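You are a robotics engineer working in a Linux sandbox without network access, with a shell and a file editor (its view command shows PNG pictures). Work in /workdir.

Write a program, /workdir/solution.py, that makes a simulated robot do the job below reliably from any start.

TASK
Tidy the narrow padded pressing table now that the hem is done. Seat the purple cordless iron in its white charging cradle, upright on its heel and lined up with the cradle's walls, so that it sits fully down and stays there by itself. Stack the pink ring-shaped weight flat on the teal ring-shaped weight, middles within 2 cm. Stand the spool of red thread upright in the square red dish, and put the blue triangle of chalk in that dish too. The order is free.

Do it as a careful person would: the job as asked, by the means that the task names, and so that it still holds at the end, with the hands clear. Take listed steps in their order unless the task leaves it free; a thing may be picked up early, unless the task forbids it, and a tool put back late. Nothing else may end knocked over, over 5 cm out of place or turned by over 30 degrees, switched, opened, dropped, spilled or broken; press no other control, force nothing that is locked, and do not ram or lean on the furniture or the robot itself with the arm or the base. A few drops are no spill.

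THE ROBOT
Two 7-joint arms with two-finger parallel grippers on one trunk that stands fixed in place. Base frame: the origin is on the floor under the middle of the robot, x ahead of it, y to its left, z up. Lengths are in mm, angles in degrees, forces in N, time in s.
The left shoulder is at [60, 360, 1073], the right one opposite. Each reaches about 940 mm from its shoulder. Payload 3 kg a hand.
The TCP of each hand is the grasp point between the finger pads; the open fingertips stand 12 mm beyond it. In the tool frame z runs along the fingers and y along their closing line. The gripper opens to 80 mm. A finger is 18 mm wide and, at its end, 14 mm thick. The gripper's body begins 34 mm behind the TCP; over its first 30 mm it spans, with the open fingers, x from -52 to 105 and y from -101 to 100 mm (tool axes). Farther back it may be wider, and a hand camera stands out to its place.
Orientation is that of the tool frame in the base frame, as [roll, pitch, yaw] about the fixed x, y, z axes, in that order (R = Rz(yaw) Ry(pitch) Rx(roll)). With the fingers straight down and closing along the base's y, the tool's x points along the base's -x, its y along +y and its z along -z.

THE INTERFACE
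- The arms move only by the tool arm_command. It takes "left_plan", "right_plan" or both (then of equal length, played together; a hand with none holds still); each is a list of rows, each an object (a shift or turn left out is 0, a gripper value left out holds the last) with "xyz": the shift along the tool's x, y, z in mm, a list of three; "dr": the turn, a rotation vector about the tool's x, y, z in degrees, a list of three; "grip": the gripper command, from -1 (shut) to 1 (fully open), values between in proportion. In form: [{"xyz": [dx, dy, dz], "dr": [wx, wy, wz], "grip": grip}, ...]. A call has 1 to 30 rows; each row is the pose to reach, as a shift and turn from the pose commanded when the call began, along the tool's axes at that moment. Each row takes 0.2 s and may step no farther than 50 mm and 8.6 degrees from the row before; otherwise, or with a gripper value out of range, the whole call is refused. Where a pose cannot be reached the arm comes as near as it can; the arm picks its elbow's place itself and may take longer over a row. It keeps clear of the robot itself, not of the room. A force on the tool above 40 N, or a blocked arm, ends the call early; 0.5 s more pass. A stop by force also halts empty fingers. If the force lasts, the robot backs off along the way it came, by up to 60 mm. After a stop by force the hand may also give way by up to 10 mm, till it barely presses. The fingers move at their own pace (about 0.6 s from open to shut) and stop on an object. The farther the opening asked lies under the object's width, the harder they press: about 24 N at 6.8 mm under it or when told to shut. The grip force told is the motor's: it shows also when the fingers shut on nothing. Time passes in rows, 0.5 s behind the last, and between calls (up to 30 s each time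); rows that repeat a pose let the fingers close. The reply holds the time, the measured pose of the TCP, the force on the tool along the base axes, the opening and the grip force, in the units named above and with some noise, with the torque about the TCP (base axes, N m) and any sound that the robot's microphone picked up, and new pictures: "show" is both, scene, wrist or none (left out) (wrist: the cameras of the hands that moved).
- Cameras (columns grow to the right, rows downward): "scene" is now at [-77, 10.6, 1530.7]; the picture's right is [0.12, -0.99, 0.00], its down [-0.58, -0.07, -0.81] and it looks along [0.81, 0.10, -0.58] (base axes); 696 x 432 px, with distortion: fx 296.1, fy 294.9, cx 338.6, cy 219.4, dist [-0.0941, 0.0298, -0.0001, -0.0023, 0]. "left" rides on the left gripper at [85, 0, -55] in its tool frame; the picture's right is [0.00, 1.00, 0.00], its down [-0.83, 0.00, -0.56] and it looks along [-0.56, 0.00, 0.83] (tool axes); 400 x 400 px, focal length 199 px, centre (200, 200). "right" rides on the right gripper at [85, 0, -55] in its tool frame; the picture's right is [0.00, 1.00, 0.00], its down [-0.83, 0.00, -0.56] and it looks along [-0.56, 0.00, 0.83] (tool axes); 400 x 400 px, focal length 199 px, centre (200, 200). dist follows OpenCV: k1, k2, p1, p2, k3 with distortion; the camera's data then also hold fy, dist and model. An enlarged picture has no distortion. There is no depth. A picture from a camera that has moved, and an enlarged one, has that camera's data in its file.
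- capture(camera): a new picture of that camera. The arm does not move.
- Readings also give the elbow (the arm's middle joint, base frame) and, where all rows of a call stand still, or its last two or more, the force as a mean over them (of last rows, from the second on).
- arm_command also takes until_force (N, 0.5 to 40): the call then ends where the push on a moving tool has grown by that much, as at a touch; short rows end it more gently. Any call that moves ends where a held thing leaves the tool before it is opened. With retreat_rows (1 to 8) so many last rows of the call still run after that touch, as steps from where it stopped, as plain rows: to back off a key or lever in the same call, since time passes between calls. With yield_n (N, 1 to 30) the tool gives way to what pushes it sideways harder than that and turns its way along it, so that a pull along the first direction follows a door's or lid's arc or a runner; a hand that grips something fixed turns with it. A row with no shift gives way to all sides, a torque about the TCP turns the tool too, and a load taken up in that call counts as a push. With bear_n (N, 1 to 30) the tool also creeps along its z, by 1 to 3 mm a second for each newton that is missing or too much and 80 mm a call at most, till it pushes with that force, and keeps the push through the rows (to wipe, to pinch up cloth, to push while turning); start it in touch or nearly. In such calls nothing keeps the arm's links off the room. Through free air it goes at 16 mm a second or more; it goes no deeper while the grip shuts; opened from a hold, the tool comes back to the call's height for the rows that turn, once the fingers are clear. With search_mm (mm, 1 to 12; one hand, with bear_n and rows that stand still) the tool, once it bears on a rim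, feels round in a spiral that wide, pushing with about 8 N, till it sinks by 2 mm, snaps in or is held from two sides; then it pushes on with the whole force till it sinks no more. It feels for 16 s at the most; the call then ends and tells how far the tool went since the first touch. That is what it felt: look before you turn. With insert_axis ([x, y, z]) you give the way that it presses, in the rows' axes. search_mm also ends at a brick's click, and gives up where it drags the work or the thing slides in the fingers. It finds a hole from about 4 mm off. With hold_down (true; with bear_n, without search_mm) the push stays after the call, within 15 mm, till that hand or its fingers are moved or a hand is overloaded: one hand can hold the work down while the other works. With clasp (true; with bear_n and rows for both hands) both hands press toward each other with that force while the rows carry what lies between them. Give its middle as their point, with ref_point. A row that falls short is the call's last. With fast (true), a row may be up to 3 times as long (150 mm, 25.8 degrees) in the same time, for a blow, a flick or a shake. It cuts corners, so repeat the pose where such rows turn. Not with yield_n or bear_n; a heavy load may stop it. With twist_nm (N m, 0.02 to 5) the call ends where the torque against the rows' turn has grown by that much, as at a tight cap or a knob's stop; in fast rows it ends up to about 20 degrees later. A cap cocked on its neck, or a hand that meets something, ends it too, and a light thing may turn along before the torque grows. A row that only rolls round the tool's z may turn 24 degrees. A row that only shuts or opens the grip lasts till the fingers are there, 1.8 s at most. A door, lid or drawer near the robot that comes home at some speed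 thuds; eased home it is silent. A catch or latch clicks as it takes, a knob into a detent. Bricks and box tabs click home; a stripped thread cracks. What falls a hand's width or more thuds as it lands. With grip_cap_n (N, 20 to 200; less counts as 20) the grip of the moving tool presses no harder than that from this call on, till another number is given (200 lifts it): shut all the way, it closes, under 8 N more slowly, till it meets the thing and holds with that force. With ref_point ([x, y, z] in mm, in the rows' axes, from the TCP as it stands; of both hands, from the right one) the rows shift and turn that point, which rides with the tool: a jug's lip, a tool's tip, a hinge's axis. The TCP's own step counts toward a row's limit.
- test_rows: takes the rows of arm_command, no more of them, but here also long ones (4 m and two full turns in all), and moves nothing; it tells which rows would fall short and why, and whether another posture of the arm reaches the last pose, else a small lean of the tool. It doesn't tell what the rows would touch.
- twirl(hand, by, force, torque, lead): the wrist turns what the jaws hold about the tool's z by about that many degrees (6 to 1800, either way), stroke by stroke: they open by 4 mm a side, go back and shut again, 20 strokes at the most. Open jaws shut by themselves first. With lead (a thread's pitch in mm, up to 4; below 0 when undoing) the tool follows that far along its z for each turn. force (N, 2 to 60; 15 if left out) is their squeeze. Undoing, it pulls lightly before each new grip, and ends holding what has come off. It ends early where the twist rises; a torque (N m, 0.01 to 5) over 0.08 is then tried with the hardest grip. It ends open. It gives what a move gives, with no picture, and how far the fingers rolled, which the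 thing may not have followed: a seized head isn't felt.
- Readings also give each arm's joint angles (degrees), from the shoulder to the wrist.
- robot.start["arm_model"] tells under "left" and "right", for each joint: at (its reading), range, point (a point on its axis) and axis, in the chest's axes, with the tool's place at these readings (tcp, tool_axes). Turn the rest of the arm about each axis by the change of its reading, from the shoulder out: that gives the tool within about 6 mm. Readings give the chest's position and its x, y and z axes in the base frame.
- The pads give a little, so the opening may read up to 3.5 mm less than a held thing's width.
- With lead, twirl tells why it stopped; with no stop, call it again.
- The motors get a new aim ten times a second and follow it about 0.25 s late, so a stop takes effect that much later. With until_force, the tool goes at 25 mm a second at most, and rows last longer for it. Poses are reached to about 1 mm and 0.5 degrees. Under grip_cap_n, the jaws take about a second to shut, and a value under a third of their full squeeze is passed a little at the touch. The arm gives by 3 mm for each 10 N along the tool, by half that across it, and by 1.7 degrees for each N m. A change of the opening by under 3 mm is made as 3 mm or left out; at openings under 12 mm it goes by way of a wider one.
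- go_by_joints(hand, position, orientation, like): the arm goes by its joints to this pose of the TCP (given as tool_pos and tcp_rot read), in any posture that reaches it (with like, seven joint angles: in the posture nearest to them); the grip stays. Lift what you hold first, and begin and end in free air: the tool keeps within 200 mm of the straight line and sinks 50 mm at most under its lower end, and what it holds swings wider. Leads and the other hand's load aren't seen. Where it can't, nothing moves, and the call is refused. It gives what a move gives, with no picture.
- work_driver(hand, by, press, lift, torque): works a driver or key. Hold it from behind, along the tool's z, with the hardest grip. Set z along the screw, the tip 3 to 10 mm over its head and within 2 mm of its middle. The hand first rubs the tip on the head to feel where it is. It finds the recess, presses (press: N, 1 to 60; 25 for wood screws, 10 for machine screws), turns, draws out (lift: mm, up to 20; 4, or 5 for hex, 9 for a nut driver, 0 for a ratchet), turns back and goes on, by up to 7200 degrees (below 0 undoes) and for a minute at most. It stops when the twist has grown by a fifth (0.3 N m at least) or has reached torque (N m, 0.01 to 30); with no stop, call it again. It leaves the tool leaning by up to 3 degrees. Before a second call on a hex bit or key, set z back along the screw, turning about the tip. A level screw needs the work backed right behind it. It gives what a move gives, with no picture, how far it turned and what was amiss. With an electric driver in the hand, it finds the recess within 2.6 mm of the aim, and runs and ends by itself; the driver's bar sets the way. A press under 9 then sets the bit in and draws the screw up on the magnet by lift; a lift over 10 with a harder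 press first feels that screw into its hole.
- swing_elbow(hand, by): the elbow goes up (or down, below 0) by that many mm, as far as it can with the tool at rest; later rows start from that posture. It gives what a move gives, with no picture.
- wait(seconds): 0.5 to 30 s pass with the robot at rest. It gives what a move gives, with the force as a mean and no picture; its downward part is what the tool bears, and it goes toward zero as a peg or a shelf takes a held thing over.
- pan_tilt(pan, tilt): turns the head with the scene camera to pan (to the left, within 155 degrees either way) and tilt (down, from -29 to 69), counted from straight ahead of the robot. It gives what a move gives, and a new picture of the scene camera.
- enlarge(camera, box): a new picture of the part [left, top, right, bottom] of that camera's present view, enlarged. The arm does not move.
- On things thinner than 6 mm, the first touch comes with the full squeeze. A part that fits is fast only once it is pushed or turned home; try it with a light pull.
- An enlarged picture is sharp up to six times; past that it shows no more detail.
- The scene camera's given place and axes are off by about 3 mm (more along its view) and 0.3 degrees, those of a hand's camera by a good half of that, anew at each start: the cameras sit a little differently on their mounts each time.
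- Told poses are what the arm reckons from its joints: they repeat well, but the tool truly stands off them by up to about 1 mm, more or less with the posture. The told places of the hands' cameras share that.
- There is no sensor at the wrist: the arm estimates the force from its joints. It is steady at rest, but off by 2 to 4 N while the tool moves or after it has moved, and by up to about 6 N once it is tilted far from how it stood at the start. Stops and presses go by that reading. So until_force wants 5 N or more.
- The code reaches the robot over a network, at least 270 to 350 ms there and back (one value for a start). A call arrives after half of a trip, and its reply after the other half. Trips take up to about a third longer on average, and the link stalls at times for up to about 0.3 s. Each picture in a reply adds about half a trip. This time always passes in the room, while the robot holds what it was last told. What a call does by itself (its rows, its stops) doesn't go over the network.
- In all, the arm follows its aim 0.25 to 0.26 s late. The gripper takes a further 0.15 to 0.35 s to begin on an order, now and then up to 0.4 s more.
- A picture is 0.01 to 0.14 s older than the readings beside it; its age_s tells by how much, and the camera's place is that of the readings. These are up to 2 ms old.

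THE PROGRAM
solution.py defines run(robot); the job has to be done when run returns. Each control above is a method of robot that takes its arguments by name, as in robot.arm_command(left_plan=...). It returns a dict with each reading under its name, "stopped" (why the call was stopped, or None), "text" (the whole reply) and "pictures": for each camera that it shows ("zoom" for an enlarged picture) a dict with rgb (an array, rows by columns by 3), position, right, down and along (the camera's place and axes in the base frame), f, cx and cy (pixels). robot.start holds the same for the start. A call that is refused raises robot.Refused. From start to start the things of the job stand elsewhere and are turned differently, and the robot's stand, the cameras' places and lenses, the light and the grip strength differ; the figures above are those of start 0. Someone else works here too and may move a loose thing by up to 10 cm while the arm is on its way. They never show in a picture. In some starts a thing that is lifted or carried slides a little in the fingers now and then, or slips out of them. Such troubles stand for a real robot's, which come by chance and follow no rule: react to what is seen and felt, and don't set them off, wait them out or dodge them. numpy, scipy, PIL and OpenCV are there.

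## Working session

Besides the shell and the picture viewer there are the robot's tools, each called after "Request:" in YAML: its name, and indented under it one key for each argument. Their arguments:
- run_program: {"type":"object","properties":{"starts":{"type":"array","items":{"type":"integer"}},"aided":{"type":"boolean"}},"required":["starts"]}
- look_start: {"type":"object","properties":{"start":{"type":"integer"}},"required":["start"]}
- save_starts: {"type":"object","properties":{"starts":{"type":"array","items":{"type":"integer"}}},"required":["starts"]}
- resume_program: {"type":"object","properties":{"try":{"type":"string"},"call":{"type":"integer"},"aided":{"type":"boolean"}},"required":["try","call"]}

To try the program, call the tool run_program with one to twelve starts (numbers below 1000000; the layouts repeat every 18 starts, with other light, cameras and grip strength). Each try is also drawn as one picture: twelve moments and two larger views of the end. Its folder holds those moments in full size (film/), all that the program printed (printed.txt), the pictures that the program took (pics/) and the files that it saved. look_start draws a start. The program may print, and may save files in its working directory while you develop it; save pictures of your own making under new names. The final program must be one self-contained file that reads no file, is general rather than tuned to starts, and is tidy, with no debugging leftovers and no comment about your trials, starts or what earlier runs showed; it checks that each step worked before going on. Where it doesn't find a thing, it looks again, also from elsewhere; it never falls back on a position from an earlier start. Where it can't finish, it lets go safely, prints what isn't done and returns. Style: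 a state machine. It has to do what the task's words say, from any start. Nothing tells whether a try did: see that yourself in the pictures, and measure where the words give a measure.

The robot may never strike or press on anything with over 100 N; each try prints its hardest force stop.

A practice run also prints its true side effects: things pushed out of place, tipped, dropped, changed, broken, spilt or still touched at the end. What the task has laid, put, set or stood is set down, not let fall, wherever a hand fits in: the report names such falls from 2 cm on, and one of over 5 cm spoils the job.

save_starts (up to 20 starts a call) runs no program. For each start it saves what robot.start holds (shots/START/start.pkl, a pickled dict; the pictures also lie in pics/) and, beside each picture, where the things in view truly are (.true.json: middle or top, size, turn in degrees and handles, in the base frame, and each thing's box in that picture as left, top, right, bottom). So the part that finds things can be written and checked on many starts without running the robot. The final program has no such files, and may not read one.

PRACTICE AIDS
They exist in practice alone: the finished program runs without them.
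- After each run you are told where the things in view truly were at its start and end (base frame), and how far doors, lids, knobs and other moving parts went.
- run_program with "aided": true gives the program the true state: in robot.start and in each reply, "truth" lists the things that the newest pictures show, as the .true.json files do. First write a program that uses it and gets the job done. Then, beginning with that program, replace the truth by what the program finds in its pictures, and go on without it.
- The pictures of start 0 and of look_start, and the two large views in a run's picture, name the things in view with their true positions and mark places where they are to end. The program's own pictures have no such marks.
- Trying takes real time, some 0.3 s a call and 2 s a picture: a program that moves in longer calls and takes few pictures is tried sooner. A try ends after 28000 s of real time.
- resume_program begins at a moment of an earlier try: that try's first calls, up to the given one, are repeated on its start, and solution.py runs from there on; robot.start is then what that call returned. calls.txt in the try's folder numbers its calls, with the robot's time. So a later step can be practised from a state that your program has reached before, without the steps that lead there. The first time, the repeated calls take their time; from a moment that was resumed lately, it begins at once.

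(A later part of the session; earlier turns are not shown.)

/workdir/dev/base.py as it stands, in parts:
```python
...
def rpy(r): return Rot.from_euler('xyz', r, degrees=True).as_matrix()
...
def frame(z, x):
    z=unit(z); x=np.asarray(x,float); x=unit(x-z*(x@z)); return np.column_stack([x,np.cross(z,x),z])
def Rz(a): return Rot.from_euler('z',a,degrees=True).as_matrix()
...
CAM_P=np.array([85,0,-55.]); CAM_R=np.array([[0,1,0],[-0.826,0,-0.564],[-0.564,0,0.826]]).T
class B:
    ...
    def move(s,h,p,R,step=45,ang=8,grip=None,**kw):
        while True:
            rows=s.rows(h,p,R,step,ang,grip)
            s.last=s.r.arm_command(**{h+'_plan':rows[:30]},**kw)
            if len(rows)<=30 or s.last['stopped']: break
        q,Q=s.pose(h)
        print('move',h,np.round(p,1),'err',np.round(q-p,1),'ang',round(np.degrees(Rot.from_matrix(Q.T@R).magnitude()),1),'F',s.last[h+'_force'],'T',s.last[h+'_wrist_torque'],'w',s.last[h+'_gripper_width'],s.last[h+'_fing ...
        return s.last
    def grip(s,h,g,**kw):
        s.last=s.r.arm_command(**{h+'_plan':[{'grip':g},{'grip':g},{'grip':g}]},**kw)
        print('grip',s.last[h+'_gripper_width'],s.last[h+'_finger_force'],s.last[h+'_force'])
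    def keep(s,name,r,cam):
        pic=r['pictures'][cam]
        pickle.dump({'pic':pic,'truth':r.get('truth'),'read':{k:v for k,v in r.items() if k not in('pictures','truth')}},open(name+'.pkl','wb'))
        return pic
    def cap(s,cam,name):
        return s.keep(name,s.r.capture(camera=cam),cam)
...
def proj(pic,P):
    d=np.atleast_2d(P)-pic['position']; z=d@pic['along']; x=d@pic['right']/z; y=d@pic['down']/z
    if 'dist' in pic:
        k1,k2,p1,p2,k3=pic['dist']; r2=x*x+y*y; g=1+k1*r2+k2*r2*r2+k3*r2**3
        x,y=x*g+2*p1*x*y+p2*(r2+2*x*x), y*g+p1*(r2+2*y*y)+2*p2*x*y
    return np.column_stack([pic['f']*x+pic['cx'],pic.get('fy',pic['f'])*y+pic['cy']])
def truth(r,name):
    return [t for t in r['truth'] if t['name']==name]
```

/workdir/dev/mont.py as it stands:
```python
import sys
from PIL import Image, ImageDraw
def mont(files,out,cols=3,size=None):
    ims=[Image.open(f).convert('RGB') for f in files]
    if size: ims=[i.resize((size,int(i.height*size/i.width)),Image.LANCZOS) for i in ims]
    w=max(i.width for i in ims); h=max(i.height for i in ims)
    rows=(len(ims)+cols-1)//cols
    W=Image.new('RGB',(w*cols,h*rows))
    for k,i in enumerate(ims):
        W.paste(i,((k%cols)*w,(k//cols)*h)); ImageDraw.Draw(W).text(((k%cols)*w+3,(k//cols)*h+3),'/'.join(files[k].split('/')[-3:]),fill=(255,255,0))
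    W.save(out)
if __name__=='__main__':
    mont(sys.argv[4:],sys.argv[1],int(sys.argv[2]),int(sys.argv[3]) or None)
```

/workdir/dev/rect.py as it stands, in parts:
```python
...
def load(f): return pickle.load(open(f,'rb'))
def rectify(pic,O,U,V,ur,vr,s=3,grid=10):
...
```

View /tmp/a.png

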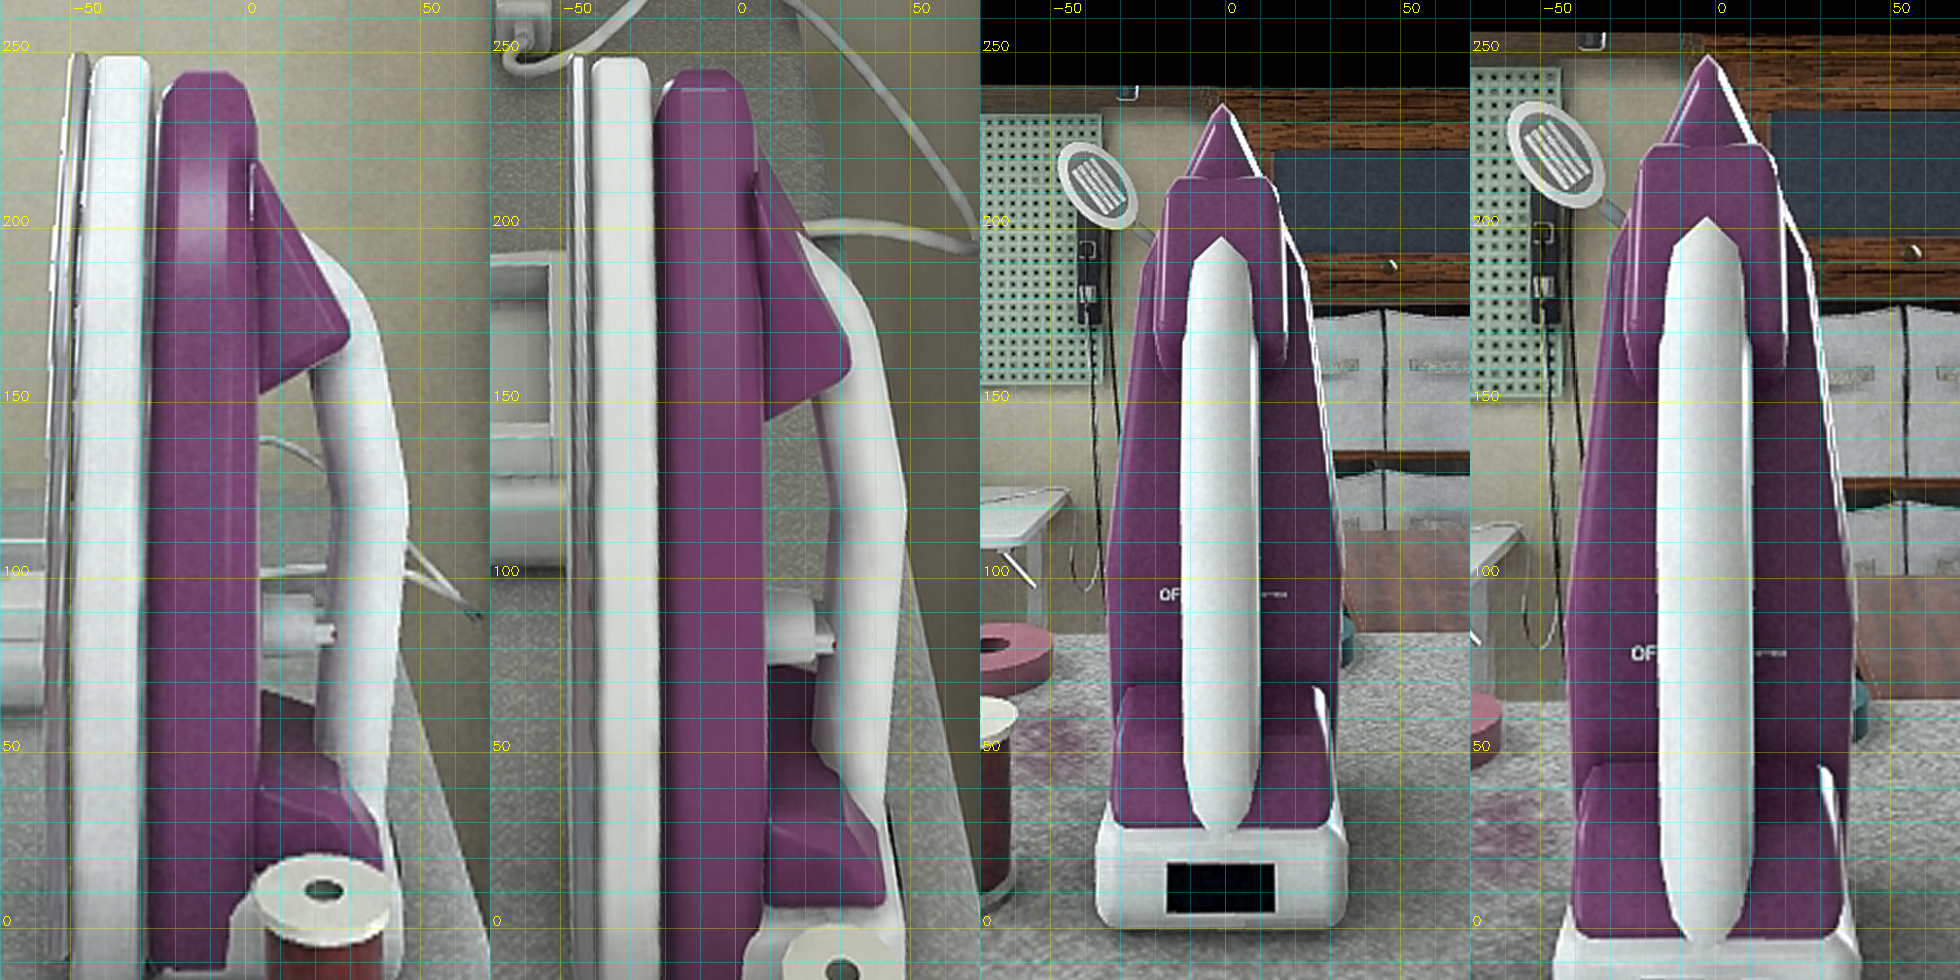

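View /tmp/b.png

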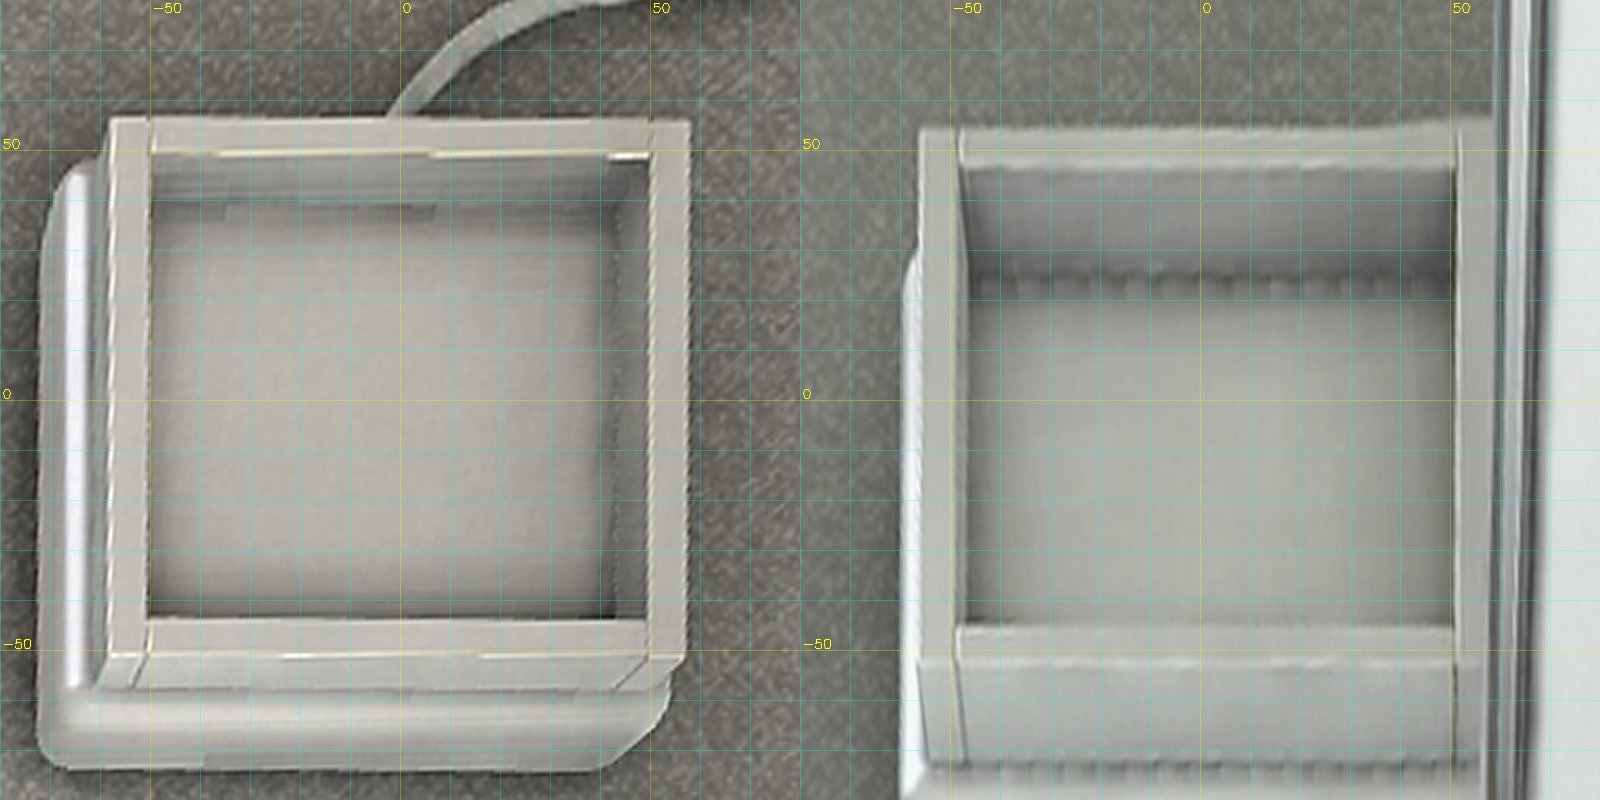

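```bash
cd /workdir && cat > dev/kin.py <<'EOF'
import sys,pickle
sys.path.insert(0,'/workdir/dev')
from base import *
from scipy.optimize import least_squares
class Kin:
    def __init__(s,start,h):
        m=start['arm_model'][h]; s.at=np.array(m['at']); s.rng=np.array(m['range']); 
        s.pt=np.array(m['point'])+start['chest position']; s.ax=np.array(m['axis']); s.ax/=np.linalg.norm(s.ax,axis=1)[:,None]
        s.tcp=np.array(m['tcp'])+start['chest position']; s.R=rpy(start[h+'_tcp_rot'])
    def fk(s,q,pts=False):
        R=np.eye(3); t=np.zeros(3); P=[]
        for i in range(7):
            P.append(R@s.pt[i]+t)
            Q=Rot.from_rotvec(s.ax[i]*np.radians(q[i]-s.at[i])).as_matrix()
            t=t+R@(s.pt[i]-Q@s.pt[i]); R=R@Q
        if pts: return R@s.tcp+t,R@s.R,np.array(P)
        return R@s.tcp+t,R@s.R
    def ik(s,p,R,q0,w=0.02):
        def f(q):
            a,A=s.fk(q); return np.r_[a-p,300*Rot.from_matrix(A@R.T).as_rotvec(),w*(q-q0)]
        r=least_squares(f,np.clip(q0,s.rng[:,0]+1,s.rng[:,1]-1),bounds=(s.rng[:,0],s.rng[:,1]))
        return r.x,np.linalg.norm(r.fun[:6])
EOF
python3 - <<'EOF'
import sys; sys.path.insert(0,'/workdir/dev')
from kin import *
from rect import *
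np.set_printoptions(precision=0,suppress=True,linewidth=200)
st=pickle.load(open('shots/0/start.pkl','rb'))
K=Kin(st,'right')
print(K.fk([39.8, 18.8, -45.4, 102.3, 53.9, 76.8, -113.8]))
def hand(yaw,pitch,up=True):
    z=Rz(yaw)@np.array([np.cos(np.radians(pitch)),0,-np.sin(np.radians(pitch))]); return frame(z,[0,0,1 if up else -1])
for name,H in [('near iron',[538,-101,1030]),('far iron',[676,-101,1030]),('near cradle',[742,-4,1080]),('far cradle',[879,-3,1080])]:
  for yaw in (0,30,45,60,90):
    for pitch in (0,25):
        best=None
        for q0 in ([10,0,0,120,0,20,-170],[-20,20,0,120,60,60,-170],[40,30,-60,100,90,60,-170],[0,30,-30,90,90,0,100],[0,30,-30,90,-90,0,-100]):
            q,e=K.ik(H,hand(yaw,pitch),np.array(q0,float))
            m=np.min(np.minimum(q-K.rng[:,0],K.rng[:,1]-q))
            if best is None or (e-min(m,25)*0.05)<best[0]: best=(e-min(m,25)*0.05,q,e,m)
        _,_,P=K.fk(best[1],True)
        print(name,yaw,pitch,best[1],round(best[2],1),round(best[3]),'elbow',P[3],'wrist',P[4])
# wardrobe
sc=st['pictures']['scene']
a=rectify(sc,[897,0,0],[0,-1,0],[0,0,1],(0,700),(600,1500),1,grid=50)
pic=load('runs/002_start0/s_all.pkl')['pic']
b=rectify(pic,[0,0,897],[0,-1,0],[1,0,0],(-250,350),(300,1200),1,grid=50)
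cv2.imwrite('/tmp/a.png',np.hstack([a,b]))
EOF
```

```text
(array([ 678., -251., 1080.]), array([[ 0., -1.,  0.],
       [-1., -0.,  1.],
       [-1., -0., -1.]]))
near iron 0 0 [  35.   -1.    5.  149. -135.   66.  -22.] 0.0 25 elbow [ 118. -311. 1391.] wrist [ 331. -134. 1111.]
near iron 0 25 [  31.   -6.    1.  142. -118.   33.  -42.] 0.0 32 elbow [ 102. -333. 1396.] wrist [ 378. -160. 1176.]
near iron 30 0 [109. -77. -96. 149. 164.  49. -68.] 20.3 0 elbow [ 238. -626. 1136.] wrist [ 402. -282. 1043.]
near iron 30 25 [ 106.  -31.  -81.  140. -156.   23.  -51.] 0.0 8 elbow [ 179. -483. 1351.] wrist [ 430. -243. 1167.]
near iron 45 0 [ 25.  -3.  -3. 151. 153.  60.  14.] 0.0 11 elbow [ 120. -337. 1393.] wrist [ 377. -232. 1115.]
near iron 45 25 [ 25.  -6.   3. 140. 139.  24.  31.] 0.0 25 elbow [ 103. -335. 1396.] wrist [ 396. -179. 1186.]
near iron 60 0 [ 23.  -0.  -7. 148. 131.  67.  24.] 0.0 26 elbow [ 138. -338. 1389.] wrist [ 404. -262. 1110.]
near iron 60 25 [ 27.  -6.  -4. 142. 114.  36.  44.] 0.0 32 elbow [ 108. -341. 1396.] wrist [ 405. -210. 1175.]
near iron 90 0 [ 12.  11.  -5. 134.  96.  87.  35.] 0.0 40 elbow [ 199. -338. 1367.] wrist [ 487. -308. 1102.]
near iron 90 25 [ 21.   2.  -8. 133.  81.  64.  50.] 0.0 41 elbow [ 151. -337. 1386.] wrist [ 471. -264. 1169.]
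far iron 0 0 [  29.   15.   -0.  126. -144.   56.  -22.] 0.0 20 elbow [ 201. -282. 1357.] wrist [ 469. -133. 1112.]
far iron 0 25 [  26.   13.   -3.  118. -122.   25.  -45.] 0.0 42 elbow [ 198. -298. 1363.] wrist [ 515. -163. 1174.]
far iron 30 0 [-48.  39.  70. 125. 164.  44. -25.] 5.5 0 elbow [ 265. -469. 1303.] wrist [ 518. -241. 1107.]
far iron 30 25 [ 48.  15. -25. 114. 151.  16.  32.] 0.0 13 elbow [ 189. -267. 1358.] wrist [ 518. -139. 1185.]
far iron 45 0 [ 25.  15.  -8. 126. 146.  57.  23.] 0.0 18 elbow [ 210. -304. 1357.] wrist [ 506. -224. 1111.]
far iron 45 25 [ 29.  13.  -7. 118. 123.  26.  46.] 0.0 41 elbow [ 197. -296. 1363.] wrist [ 517. -171. 1173.]
far iron 60 0 [ 16.  18.  -4. 123. 126.  66.  32.] 0.0 38 elbow [ 230. -317. 1348.] wrist [ 532. -257. 1105.]
far iron 60 25 [ 21.  14.  -4. 118. 103.  39.  53.] 0.0 56 elbow [ 206. -309. 1360.] wrist [ 532. -209. 1165.]
far iron 90 0 [  3.  30.   3. 106.  93.  85.  45.] 0.0 68 elbow [ 287. -345. 1307.] wrist [ 614. -308. 1093.]
far iron 90 25 [ 12.  23.  -3. 106.  76.  68.  57.] 0.0 62 elbow [ 254. -323. 1333.] wrist [ 602. -268. 1161.]
near cradle 0 0 [  36.   26.   -3.  102. -133.   48.  -34.] 0.0 31 elbow [ 234. -241. 1322.] wrist [ 535.  -53. 1153.]
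near cradle 0 25 [ 35.  25.  -8.  97. -95.  23. -69.] 0.0 56 elbow [ 236. -251. 1326.] wrist [ 568.  -86. 1197.]
near cradle 30 0 [ 24.  24.   2. 101. 164.  35.  12.] 28.9 0 elbow [ 246. -274. 1328.] wrist [ 569. -115. 1172.]
near cradle 30 25 [ 54.  30. -25.  90. 129.   5.  63.] 0.0 35 elbow [ 221. -200. 1308.] wrist [ 555.  -21. 1204.]
near cradle 45 0 [ 34.  25. -10. 103. 150.  43.  28.] 0.0 14 elbow [ 239. -258. 1326.] wrist [ 567. -122. 1158.]
near cradle 45 25 [ 32.  25.  -3.  95. 109.  15.  65.] 0.0 48 elbow [ 239. -252. 1324.] wrist [ 564.  -69. 1201.]
near cradle 60 0 [ 22.  26.  -1. 101. 127.  52.  39.] 0.0 37 elbow [ 260. -281. 1319.] wrist [ 590. -155. 1148.]
near cradle 60 25 [25. 25.  0. 97. 93. 31. 70.] 0.0 49 elbow [ 248. -272. 1325.] wrist [ 583. -114. 1195.]
near cradle 90 0 [ 9. 38.  7. 85. 94. 76. 56.] 0.0 61 elbow [ 316. -310. 1270.] wrist [ 669. -211. 1129.]
near cradle 90 25 [17. 34. -1. 82. 74. 65. 71.] 0.0 48 elbow [ 294. -288. 1289.] wrist [ 659. -180. 1193.]
far cradle 0 0 [  34.   50.  -14.   62. -123.   29.  -41.] 0.0 41 elbow [ 316. -212. 1213.] wrist [ 672.  -61. 1146.]
far cradle 0 25 [ 26.  50.  -6.  61. -69.  20. -98.] 0.0 49 elbow [ 327. -236. 1216.] wrist [ 686.  -90. 1156.]
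far cradle 30 0 [  12.   66.   18.   58.  -19.  -32. -181.] 0.0 1 elbow [ 368. -268. 1128.] wrist [ 699. -105.  992.]
far cradle 30 25 [  -0.   58.   33.   63.  -61.    3. -149.] 0.0 36 elbow [ 365. -316. 1182.] wrist [ 712. -152. 1099.]
far cradle 45 0 [ 26.  49.  -7.  64. 135.  34.  45.] 0.0 29 elbow [ 327. -240. 1217.] wrist [ 688. -105. 1142.]
far cradle 45 25 [ 30.  50. -10.  61.  81.  23.  97.] 0.0 22 elbow [ 322. -226. 1214.] wrist [ 681.  -77. 1158.]
far cradle 60 0 [ 18.  52.   1.  61. 113.  46.  57.] 0.0 47 elbow [ 346. -268. 1202.] wrist [ 711. -145. 1128.]
far cradle 60 25 [25. 52. -9. 56. 79. 41. 92.] 0.0 27 elbow [ 338. -247. 1202.] wrist [ 708. -123. 1165.]
far cradle 90 0 [ 26.  85. -74.  27. 164.  87.  87.] 23.1 0 elbow [ 379. -293. 1078.] wrist [ 764. -210. 1084.]
far cradle 90 25 [ -0.  77.  63.  27.   3.  66. 100.] 29.9 19 elbow [ 377. -287. 1106.] wrist [ 757. -199. 1147.]
```

View /tmp/a.png

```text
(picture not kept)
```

```bash
cd /workdir && cat > dev/e2.py <<'EOF'
def hand(yaw,pitch,up=True):
    z=Rz(yaw)@np.array([np.cos(np.radians(pitch)),0,-np.sin(np.radians(pitch))]); return frame(z,[0,0,1 if up else -1])
def run(robot):
    b=B(robot)
    t=truth(robot.start,'cordless iron')[0]
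    I=np.array(t['centre'])-[0,0,125]; RI=Rz(t['yaw']); ex,ey,ez=RI.T
    sc=robot.start['pictures']['scene']
    def shot(name):
        u,v=proj(sc,I+[0,-40,140])[0]; r=robot.enlarge(camera='scene',box=[int(u-100),int(v-62),int(u+100),int(v+62)])
        b.keep(name,r,'zoom'); print(name,[(t['centre'],t['yaw'],t['tilt']) for t in truth(r,'cordless iron')])
        b.cap('right',name+'_r')
    R=hand(t['yaw']+90+60,0)
    H=I+35*ex+135*ez
    b.last=robot.go_by_joints(hand='right',position=list(H-R[:,2]*130+[0,0,120]),orientation=list(Rot.from_matrix(R).as_euler('xyz',degrees=True)),like=[20,0,-5,130,127,66,30])
    print(b.last['text'])
    b.move('right',H-R[:,2]*100,R,grip=0.2); shot('pre')
    b.move('right',H,R,step=15); shot('at')
    b.grip('right',-1); shot('shut')
    print(b.r.wait(seconds=1)['text'])
    for dz in (5,10,20,50):
        b.move('right',H+[0,0,dz],R,step=5); shot('up%d'%dz)
    print(b.r.wait(seconds=3)['text']); shot('late')
    b.move('right',H+[0,0,0],R,step=5,until_force=15); shot('down')
EOF
cat dev/base.py dev/e2.py > solution.py
```

```text
(no output)
```

Request:
run_program:
  starts: [0]
  aided: true

```text
start 0: the program ran to its end; ended at 32 s after 29 calls; force stops 0; side effects: cordless iron is still touched; picture: runs/003_start0/film.png
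truly, at the start (base frame, mm): cordless iron middle [677.0, -66.0, 1022.0], turned -91.0 degrees; iron charging base top [879.0, 32.0, 927.0], turned -91.0 degrees; pattern weight middle [561.0, 80.0, 904.0], turned -91.0 degrees; pattern weight middle [712.0, 105.0, 904.0], turned 83.0 degrees; thread spool middle [599.0, -84.0, 923.0], turned 6.0 degrees; red sorting dish middle [434.0, 25.0, 909.0], turned 125.0 degrees; tailors chalk middle [547.0, -8.0, 901.0], turned -161.0 degrees; cordless iron heat dial middle [677.0, -81.0, 982.0], turned to 0.0 degrees (shut 0.0, open 180.0); thimble middle [406.0, -96.0, 909.0], turned -91.0 degrees
truly, at the end (base frame, mm): cordless iron middle [671.0, -69.0, 1034.0], turned -85.0 degrees; iron charging base top [879.0, 32.0, 927.0], turned -91.0 degrees; pattern weight middle [561.0, 80.0, 904.0], turned -91.0 degrees; pattern weight middle [712.0, 105.0, 904.0], turned 83.0 degrees; thread spool middle [586.0, -88.0, 923.0], turned -11.0 degrees; red sorting dish middle [434.0, 25.0, 909.0], turned 125.0 degrees; tailors chalk middle [547.0, -8.0, 901.0], turned -161.0 degrees; cordless iron heat dial middle [661.0, -92.0, 999.0], turned to 0.0 degrees (shut 0.0, open 180.0); iron charging base middle [879.0, 32.0, 919.0], turned -91.0 degrees; thimble middle [406.0, -96.0, 909.0], turned -91.0 degrees; drop-leaf table middle [809.0, -1.0, 463.0], turned -91.0 degrees; door magnet middle [892.0, -420.0, 1240.0], turned -91.0 degrees; iron base cord middle [1091.0, -114.0, 898.0]
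truly, parts that move: cordless iron heat dial turns from 0 (shut) to 180 (open) degrees: 0 at the start, 0 to 0 on the way, 0 at the end; left locker left door turns from 0 (shut) to 100 (open) degrees: 0 at the start, 0 to 0 on the way, 0 at the end
right_tcp_rot: [94.7, -89.6, 144.4]
right_force: [0.5, -1.6, -0.3]
right_mean force: [0.49, -1.78, -0.26]
right_wrist_torque: [-0.42, -0.28, 0.23]
right_gripper_width: 23.6
right_finger_force: 23.6
right_joint angles: [13.4, 17.4, -1.0, 122.8, 126.1, 64.0, 30.9]
right_elbow: [229.1, -320.9, 1350.0]
chest position: [-0.0, -0.1, 1073.0]
chest axes: [[1.0, 0.0, 0.0], [0.0, 1.0, 0.0], [0.0, 0.0, 1.0]]
head pan, tilt: [6.9, 35.7]
move right [ 676.4 -101.  1037. ] err [ 0.6 -0.2 -2. ] ang 0.5 F [0.5, -2.1, -7.3] T [-0.41, -0.12, 0.02] w 23.0 24.2 q [13.5, 16.9, -0.9, 122.7, 126.0, 63.1, 31.7] None
up5 [([677.0, -66.0, 1025.0], -92.0, 4)]
move right [ 676.4 -101.  1042. ] err [-0.1  0.4  0.4] ang 0.1 F [-0.4, -1.7, -7.0] T [-0.41, -0.11, 0.17] w 22.0 24.1 q [13.5, 16.2, -0.8, 122.9, 126.1, 63.3, 32.2] None
up10 [([674.0, -66.0, 1029.0], -89.0, 10)]
move right [ 676.4 -101.  1052. ] err [-0.4 -0.1  1.9] ang 0.1 F [0.9, 0.0, -8.2] T [-0.54, -0.18, 0.04] w 22.0 25.2 q [13.4, 14.9, -0.7, 123.0, 125.7, 62.6, 33.2] None
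up20 [([671.0, -69.0, 1036.0], -86.0, 19)]
move right [ 676.4 -101.  1082. ] err [ 0.5  0.1 -1. ] ang 0.3 F [0.9, -2.1, -8.9] T [-0.5, -0.18, 0.22] w 21.9 23.7 q [13.5, 12.2, -0.5, 122.6, 124.6, 60.7, 35.9] None
up50 [([671.0, -68.0, 1063.0], -86.0, 20)]
time: 27.7
left_tool_pos: [615.9, 245.9, 1262.0]
left_tcp_rot: [-179.9, 0.1, -179.9]
left_force: [-0.4, -0.8, 0.5]
left_mean force: [-0.42, -0.82, 0.58]
left_wrist_torque: [0.13, -0.04, 0.06]
left_gripper_width: 80.0
left_finger_force: 0.0
left_joint angles: [6.4, 2.3, 5.3, 87.5, -0.1, 90.1, 11.8]
left_elbow: [153.9, 342.0, 1385.1]
right_tool_pos: [676.9, -101.0, 1080.8]
right_tcp_rot: [-42.7, -89.7, -78.4]
right_force: [0.8, -2.1, -8.9]
right_mean force: [0.77, -2.27, -8.79]
right_wrist_torque: [-0.51, -0.2, 0.19]
right_gripper_width: 21.9
right_finger_force: 23.4
right_joint angles: [13.5, 12.3, -0.5, 122.6, 124.6, 60.7, 35.9]
right_elbow: [204.0, -326.2, 1364.2]
chest position: [0.2, -0.1, 1073.0]
chest axes: [[1.0, 0.0, -0.0002], [0.0, 1.0, 0.0], [0.0002, 0.0, 1.0]]
head pan, tilt: [6.9, 35.7]
late [([671.0, -68.0, 1063.0], -86.0, 20)]
move right [ 676.4 -101.  1032. ] err [ 0.  -0.5 18.9] ang 0.9 F [2.8, -2.6, -5.6] T [-0.45, -0.19, 0.34] w 21.9 24.0 q [12.8, 15.6, -0.4, 122.9, 125.5, 63.7, 33.2] stopped in row 9 (right hand): the force on the tool changed by as much as was asked; the commanded pose now lies on the row's line, as far along as the tool got
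down [([671.0, -69.0, 1034.0], -85.0, 20)]
```

```bash
cd /workdir && grep -E "^(move|grip|pre|at|shut|up|late|down)" runs/003_start0/printed.txt; P=runs/003_start0/pics; ls $P | grep png | tr '\n' ' '; Z=($(ls $P/*zoom.png)); R=($(ls $P/0[0-9][1-9]_right.png $P/0[1-9]0_right.png | sort)); python3 dev/mont.py /tmp/a.png 3 600 ${Z[0]} ${Z[2]} ${Z[6]} ${R[0]} ${R[2]} ${R[6]}
```

```text
move right [ 624.9 -186.7 1032. ] err [-0.2  0.  -1. ] ang 0.1 F [-0.2, -1.7, 0.0] T [-0.21, 0.01, 0.15] w 48.1 0.0 q [8.4, 9.1, -5.9, 135.7, 118.8, 72.2, 30.8] None
pre [([677.0, -66.0, 1022.0], -91.0, 0)]
move right [ 676.4 -101.  1032. ] err [ 0.5 -0.   0.6] ang 0.0 F [0.8, -2.1, -0.4] T [-0.3, -0.06, 0.2] w 48.1 0.1 q [13.4, 17.4, -0.9, 122.7, 126.1, 64.0, 31.3] None
at [([677.0, -66.0, 1022.0], -92.0, 0)]
grip 23.6 23.7 [0.6, -1.9, -0.3]
shut [([677.0, -66.0, 1022.0], -91.0, 0)]
move right [ 676.4 -101.  1037. ] err [ 0.6 -0.2 -2. ] ang 0.5 F [0.5, -2.1, -7.3] T [-0.41, -0.12, 0.02] w 23.0 24.2 q [13.5, 16.9, -0.9, 122.7, 126.0, 63.1, 31.7] None
up5 [([677.0, -66.0, 1025.0], -92.0, 4)]
move right [ 676.4 -101.  1042. ] err [-0.1  0.4  0.4] ang 0.1 F [-0.4, -1.7, -7.0] T [-0.41, -0.11, 0.17] w 22.0 24.1 q [13.5, 16.2, -0.8, 122.9, 126.1, 63.3, 32.2] None
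up10 [([674.0, -66.0, 1029.0], -89.0, 10)]
move right [ 676.4 -101.  1052. ] err [-0.4 -0.1  1.9] ang 0.1 F [0.9, 0.0, -8.2] T [-0.54, -0.18, 0.04] w 22.0 25.2 q [13.4, 14.9, -0.7, 123.0, 125.7, 62.6, 33.2] None
up20 [([671.0, -69.0, 1036.0], -86.0, 19)]
move right [ 676.4 -101.  1082. ] err [ 0.5  0.1 -1. ] ang 0.3 F [0.9, -2.1, -8.9] T [-0.5, -0.18, 0.22] w 21.9 23.7 q [13.5, 12.2, -0.5, 122.6, 124.6, 60.7, 35.9] None
up50 [([671.0, -68.0, 1063.0], -86.0, 20)]
late [([671.0, -68.0, 1063.0], -86.0, 20)]
move right [ 676.4 -101.  1032. ] err [ 0.  -0.5 18.9] ang 0.9 F [2.8, -2.6, -5.6] T [-0.45, -0.19, 0.34] w 21.9 24.0 q [12.8, 15.6, -0.4, 122.9, 125.5, 63.7, 33.2] stopped in row 9 (right hand): the force on the tool changed by as much as was asked; the commanded pose now lies on the row's line, as far along as the tool got
down [([671.0, -69.0, 1034.0], -85.0, 20)]
000_left.png 000_right.png 000_scene.png 003_zoom.png 005_right.png 007_zoom.png 008_right.png 011_zoom.png 012_right.png 015_zoom.png 016_right.png 019_zoom.png 020_right.png 022_zoom.png 023_right.png 026_zoom.png 027_right.png 029_zoom.png 031_right.png 033_zoom.png 034_right.png 
```

View /tmp/a.png

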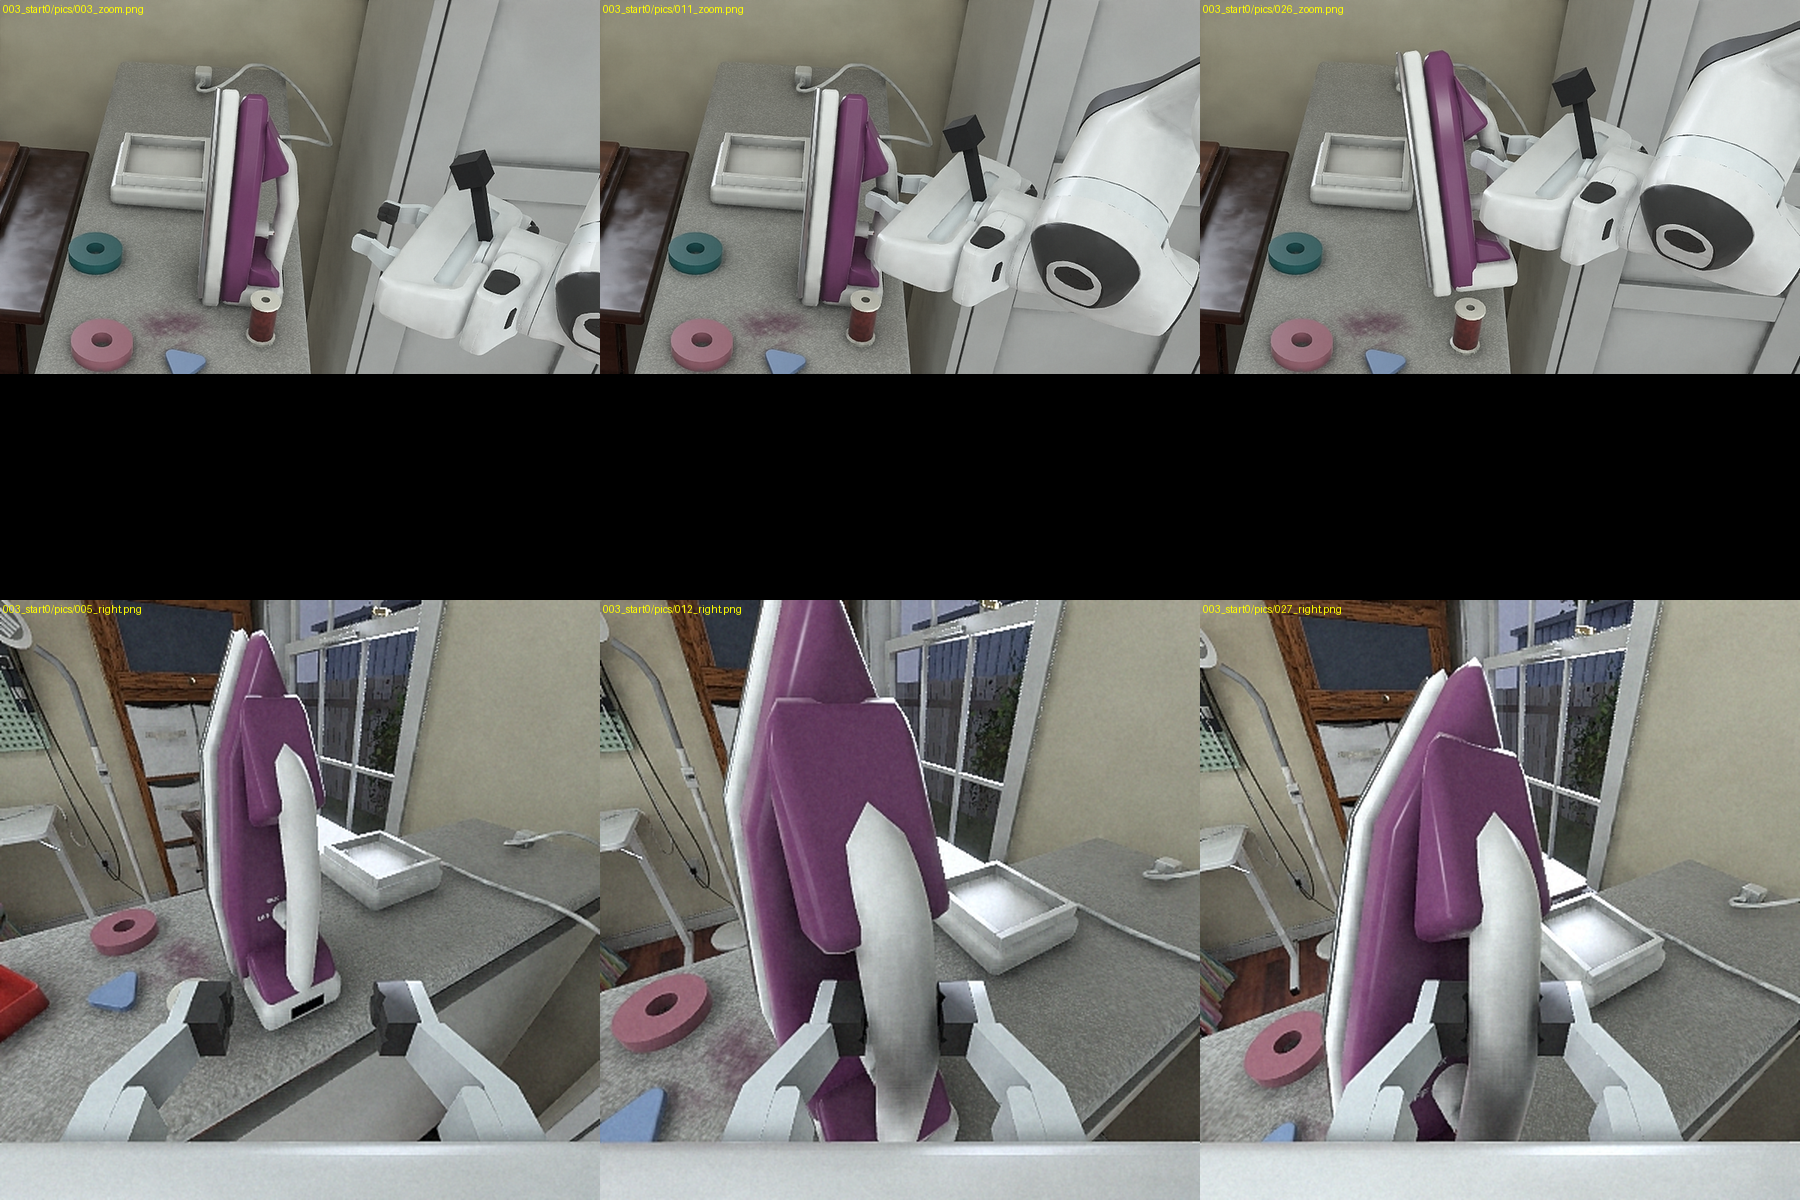

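```bash
cd /workdir && python3 - <<'EOF'
import sys; sys.path.insert(0,'/workdir/dev')
from rect import *
D='/workdir/runs/003_start0/'
ims=[]
for n in ('pre_r','shut_r'):
    d=load(D+n+'.pkl'); pic=d['pic']; print(d['read'].keys()); 
    C=np.column_stack([pic['right'],pic['down'],pic['along']]); R=C@np.linalg.inv(CAM_R); p=pic['position']-R@CAM_P
    ims.append(rectify(pic,p+9*R[:,0],R[:,1],R[:,2],(-70,70),(-50,40),7))
cv2.imwrite('/tmp/a.png',np.hstack(ims))
EOF
```

```text
dict_keys(['stopped', 'text', 'taken'])
dict_keys(['stopped', 'text', 'taken'])
```

View /tmp/a.png

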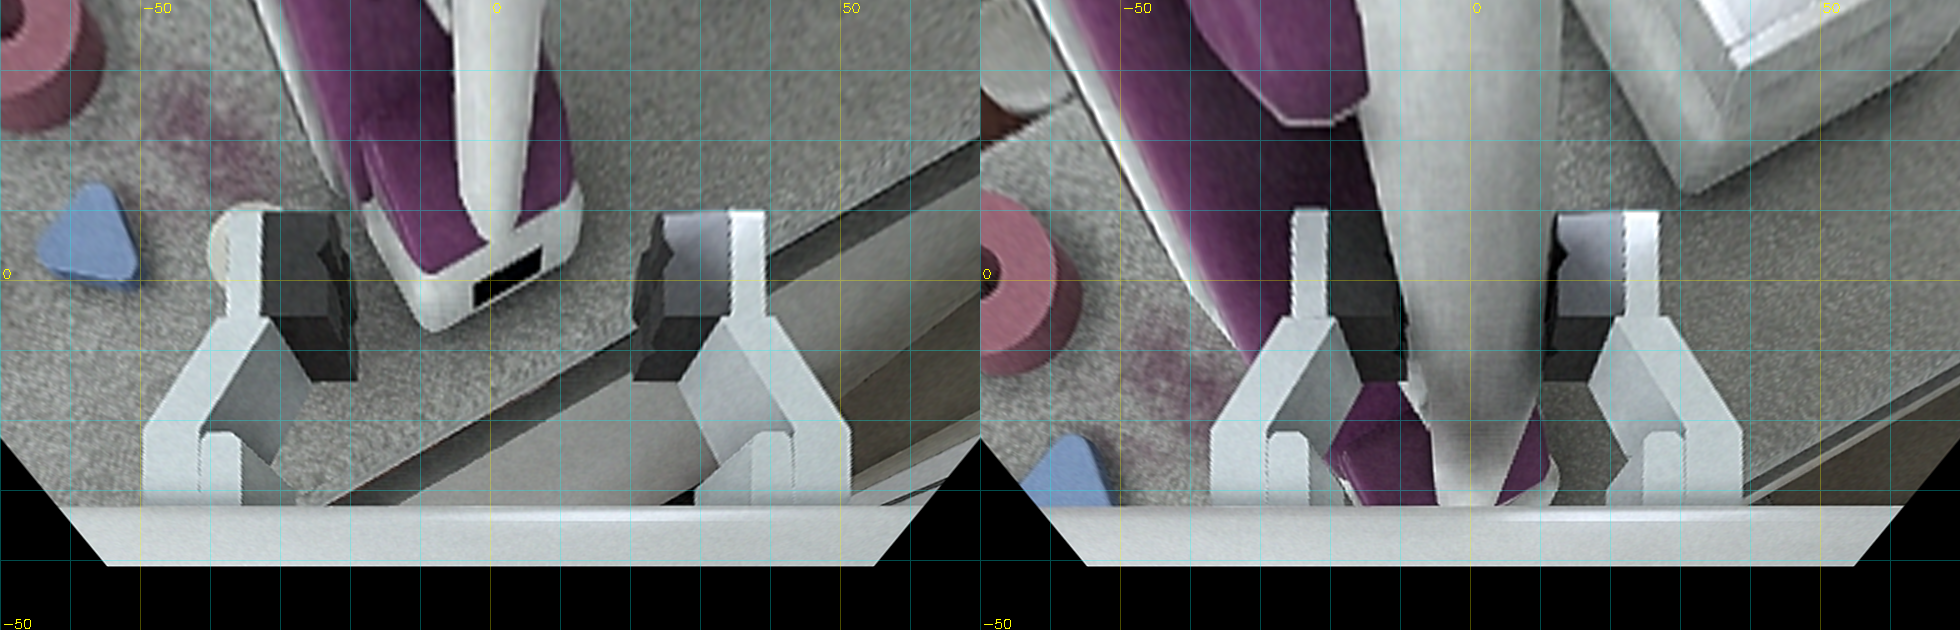

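```bash
cd /workdir && cat > dev/e3.py <<'EOF'
def hand(yaw,pitch,up=True):
    z=Rz(yaw)@np.array([np.cos(np.radians(pitch)),0,-np.sin(np.radians(pitch))]); return frame(z,[0,0,1 if up else -1])
def run(robot):
    b=B(robot)
    t=truth(robot.start,'cordless iron')[0]
    I0=np.array(t['centre'])-[0,0,125]
    sc=robot.start['pictures']['scene']
    def shot(name,wrist=False):
        u,v=proj(sc,I0+[0,-40,140])[0]; r=robot.enlarge(camera='scene',box=[int(u-100),int(v-62),int(u+100),int(v+62)])
        if wrist: b.cap('right',name+'_r')
        b.keep(name,r,'zoom'); print('##',name,[(t['centre'],t['yaw'],t['tilt']) for t in truth(r,'cordless iron')],[(t['centre'],t['now'],t['axis']) for t in truth(r,'cordless iron heat dial')])
        return truth(r,'cordless iron')[0]
    first=True
    for phi,hz,hx,roll,pitch in [(20,135,34,0,0),(20,110,36,0,0),(20,137,34,11,0),(35,137,34,9,0)]:
        I=np.array(t['centre'])-[0,0,125]; RI=Rz(t['yaw']); ex,ey,ez=RI.T
        R=hand(t['yaw']+90+phi,pitch)@Rz(-roll)
        H=I+hx*ex+hz*ez
        if first:
            b.last=robot.go_by_joints(hand='right',position=list(H-R[:,2]*100+[0,0,100]),orientation=list(Rot.from_matrix(R).as_euler('xyz',degrees=True)),like=[30,10,0,130,-140,60,-22]); first=False
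        tag='%d_%d_%d_'%(phi,hz,roll)
        b.move('right',H-R[:,2]*70,R,grip=-0.25); b.move('right',H-R[:,2]*70,R); shot(tag+'pre',True)
        b.move('right',H,R,step=10,until_force=8); shot(tag+'at')
        b.grip('right',-1); shot(tag+'shut',True)
        b.move('right',H+[0,0,25],R,step=5); robot.wait(seconds=2); t=shot(tag+'up',True)
        b.move('right',H+[0,0,0],R,step=5,until_force=15); shot(tag+'down')
        b.grip('right',-0.2); b.move('right',H-R[:,2]*70,R,step=10); t=shot(tag+'free')
EOF
cat dev/base.py dev/e3.py > solution.py
```

```text
(no output)
```

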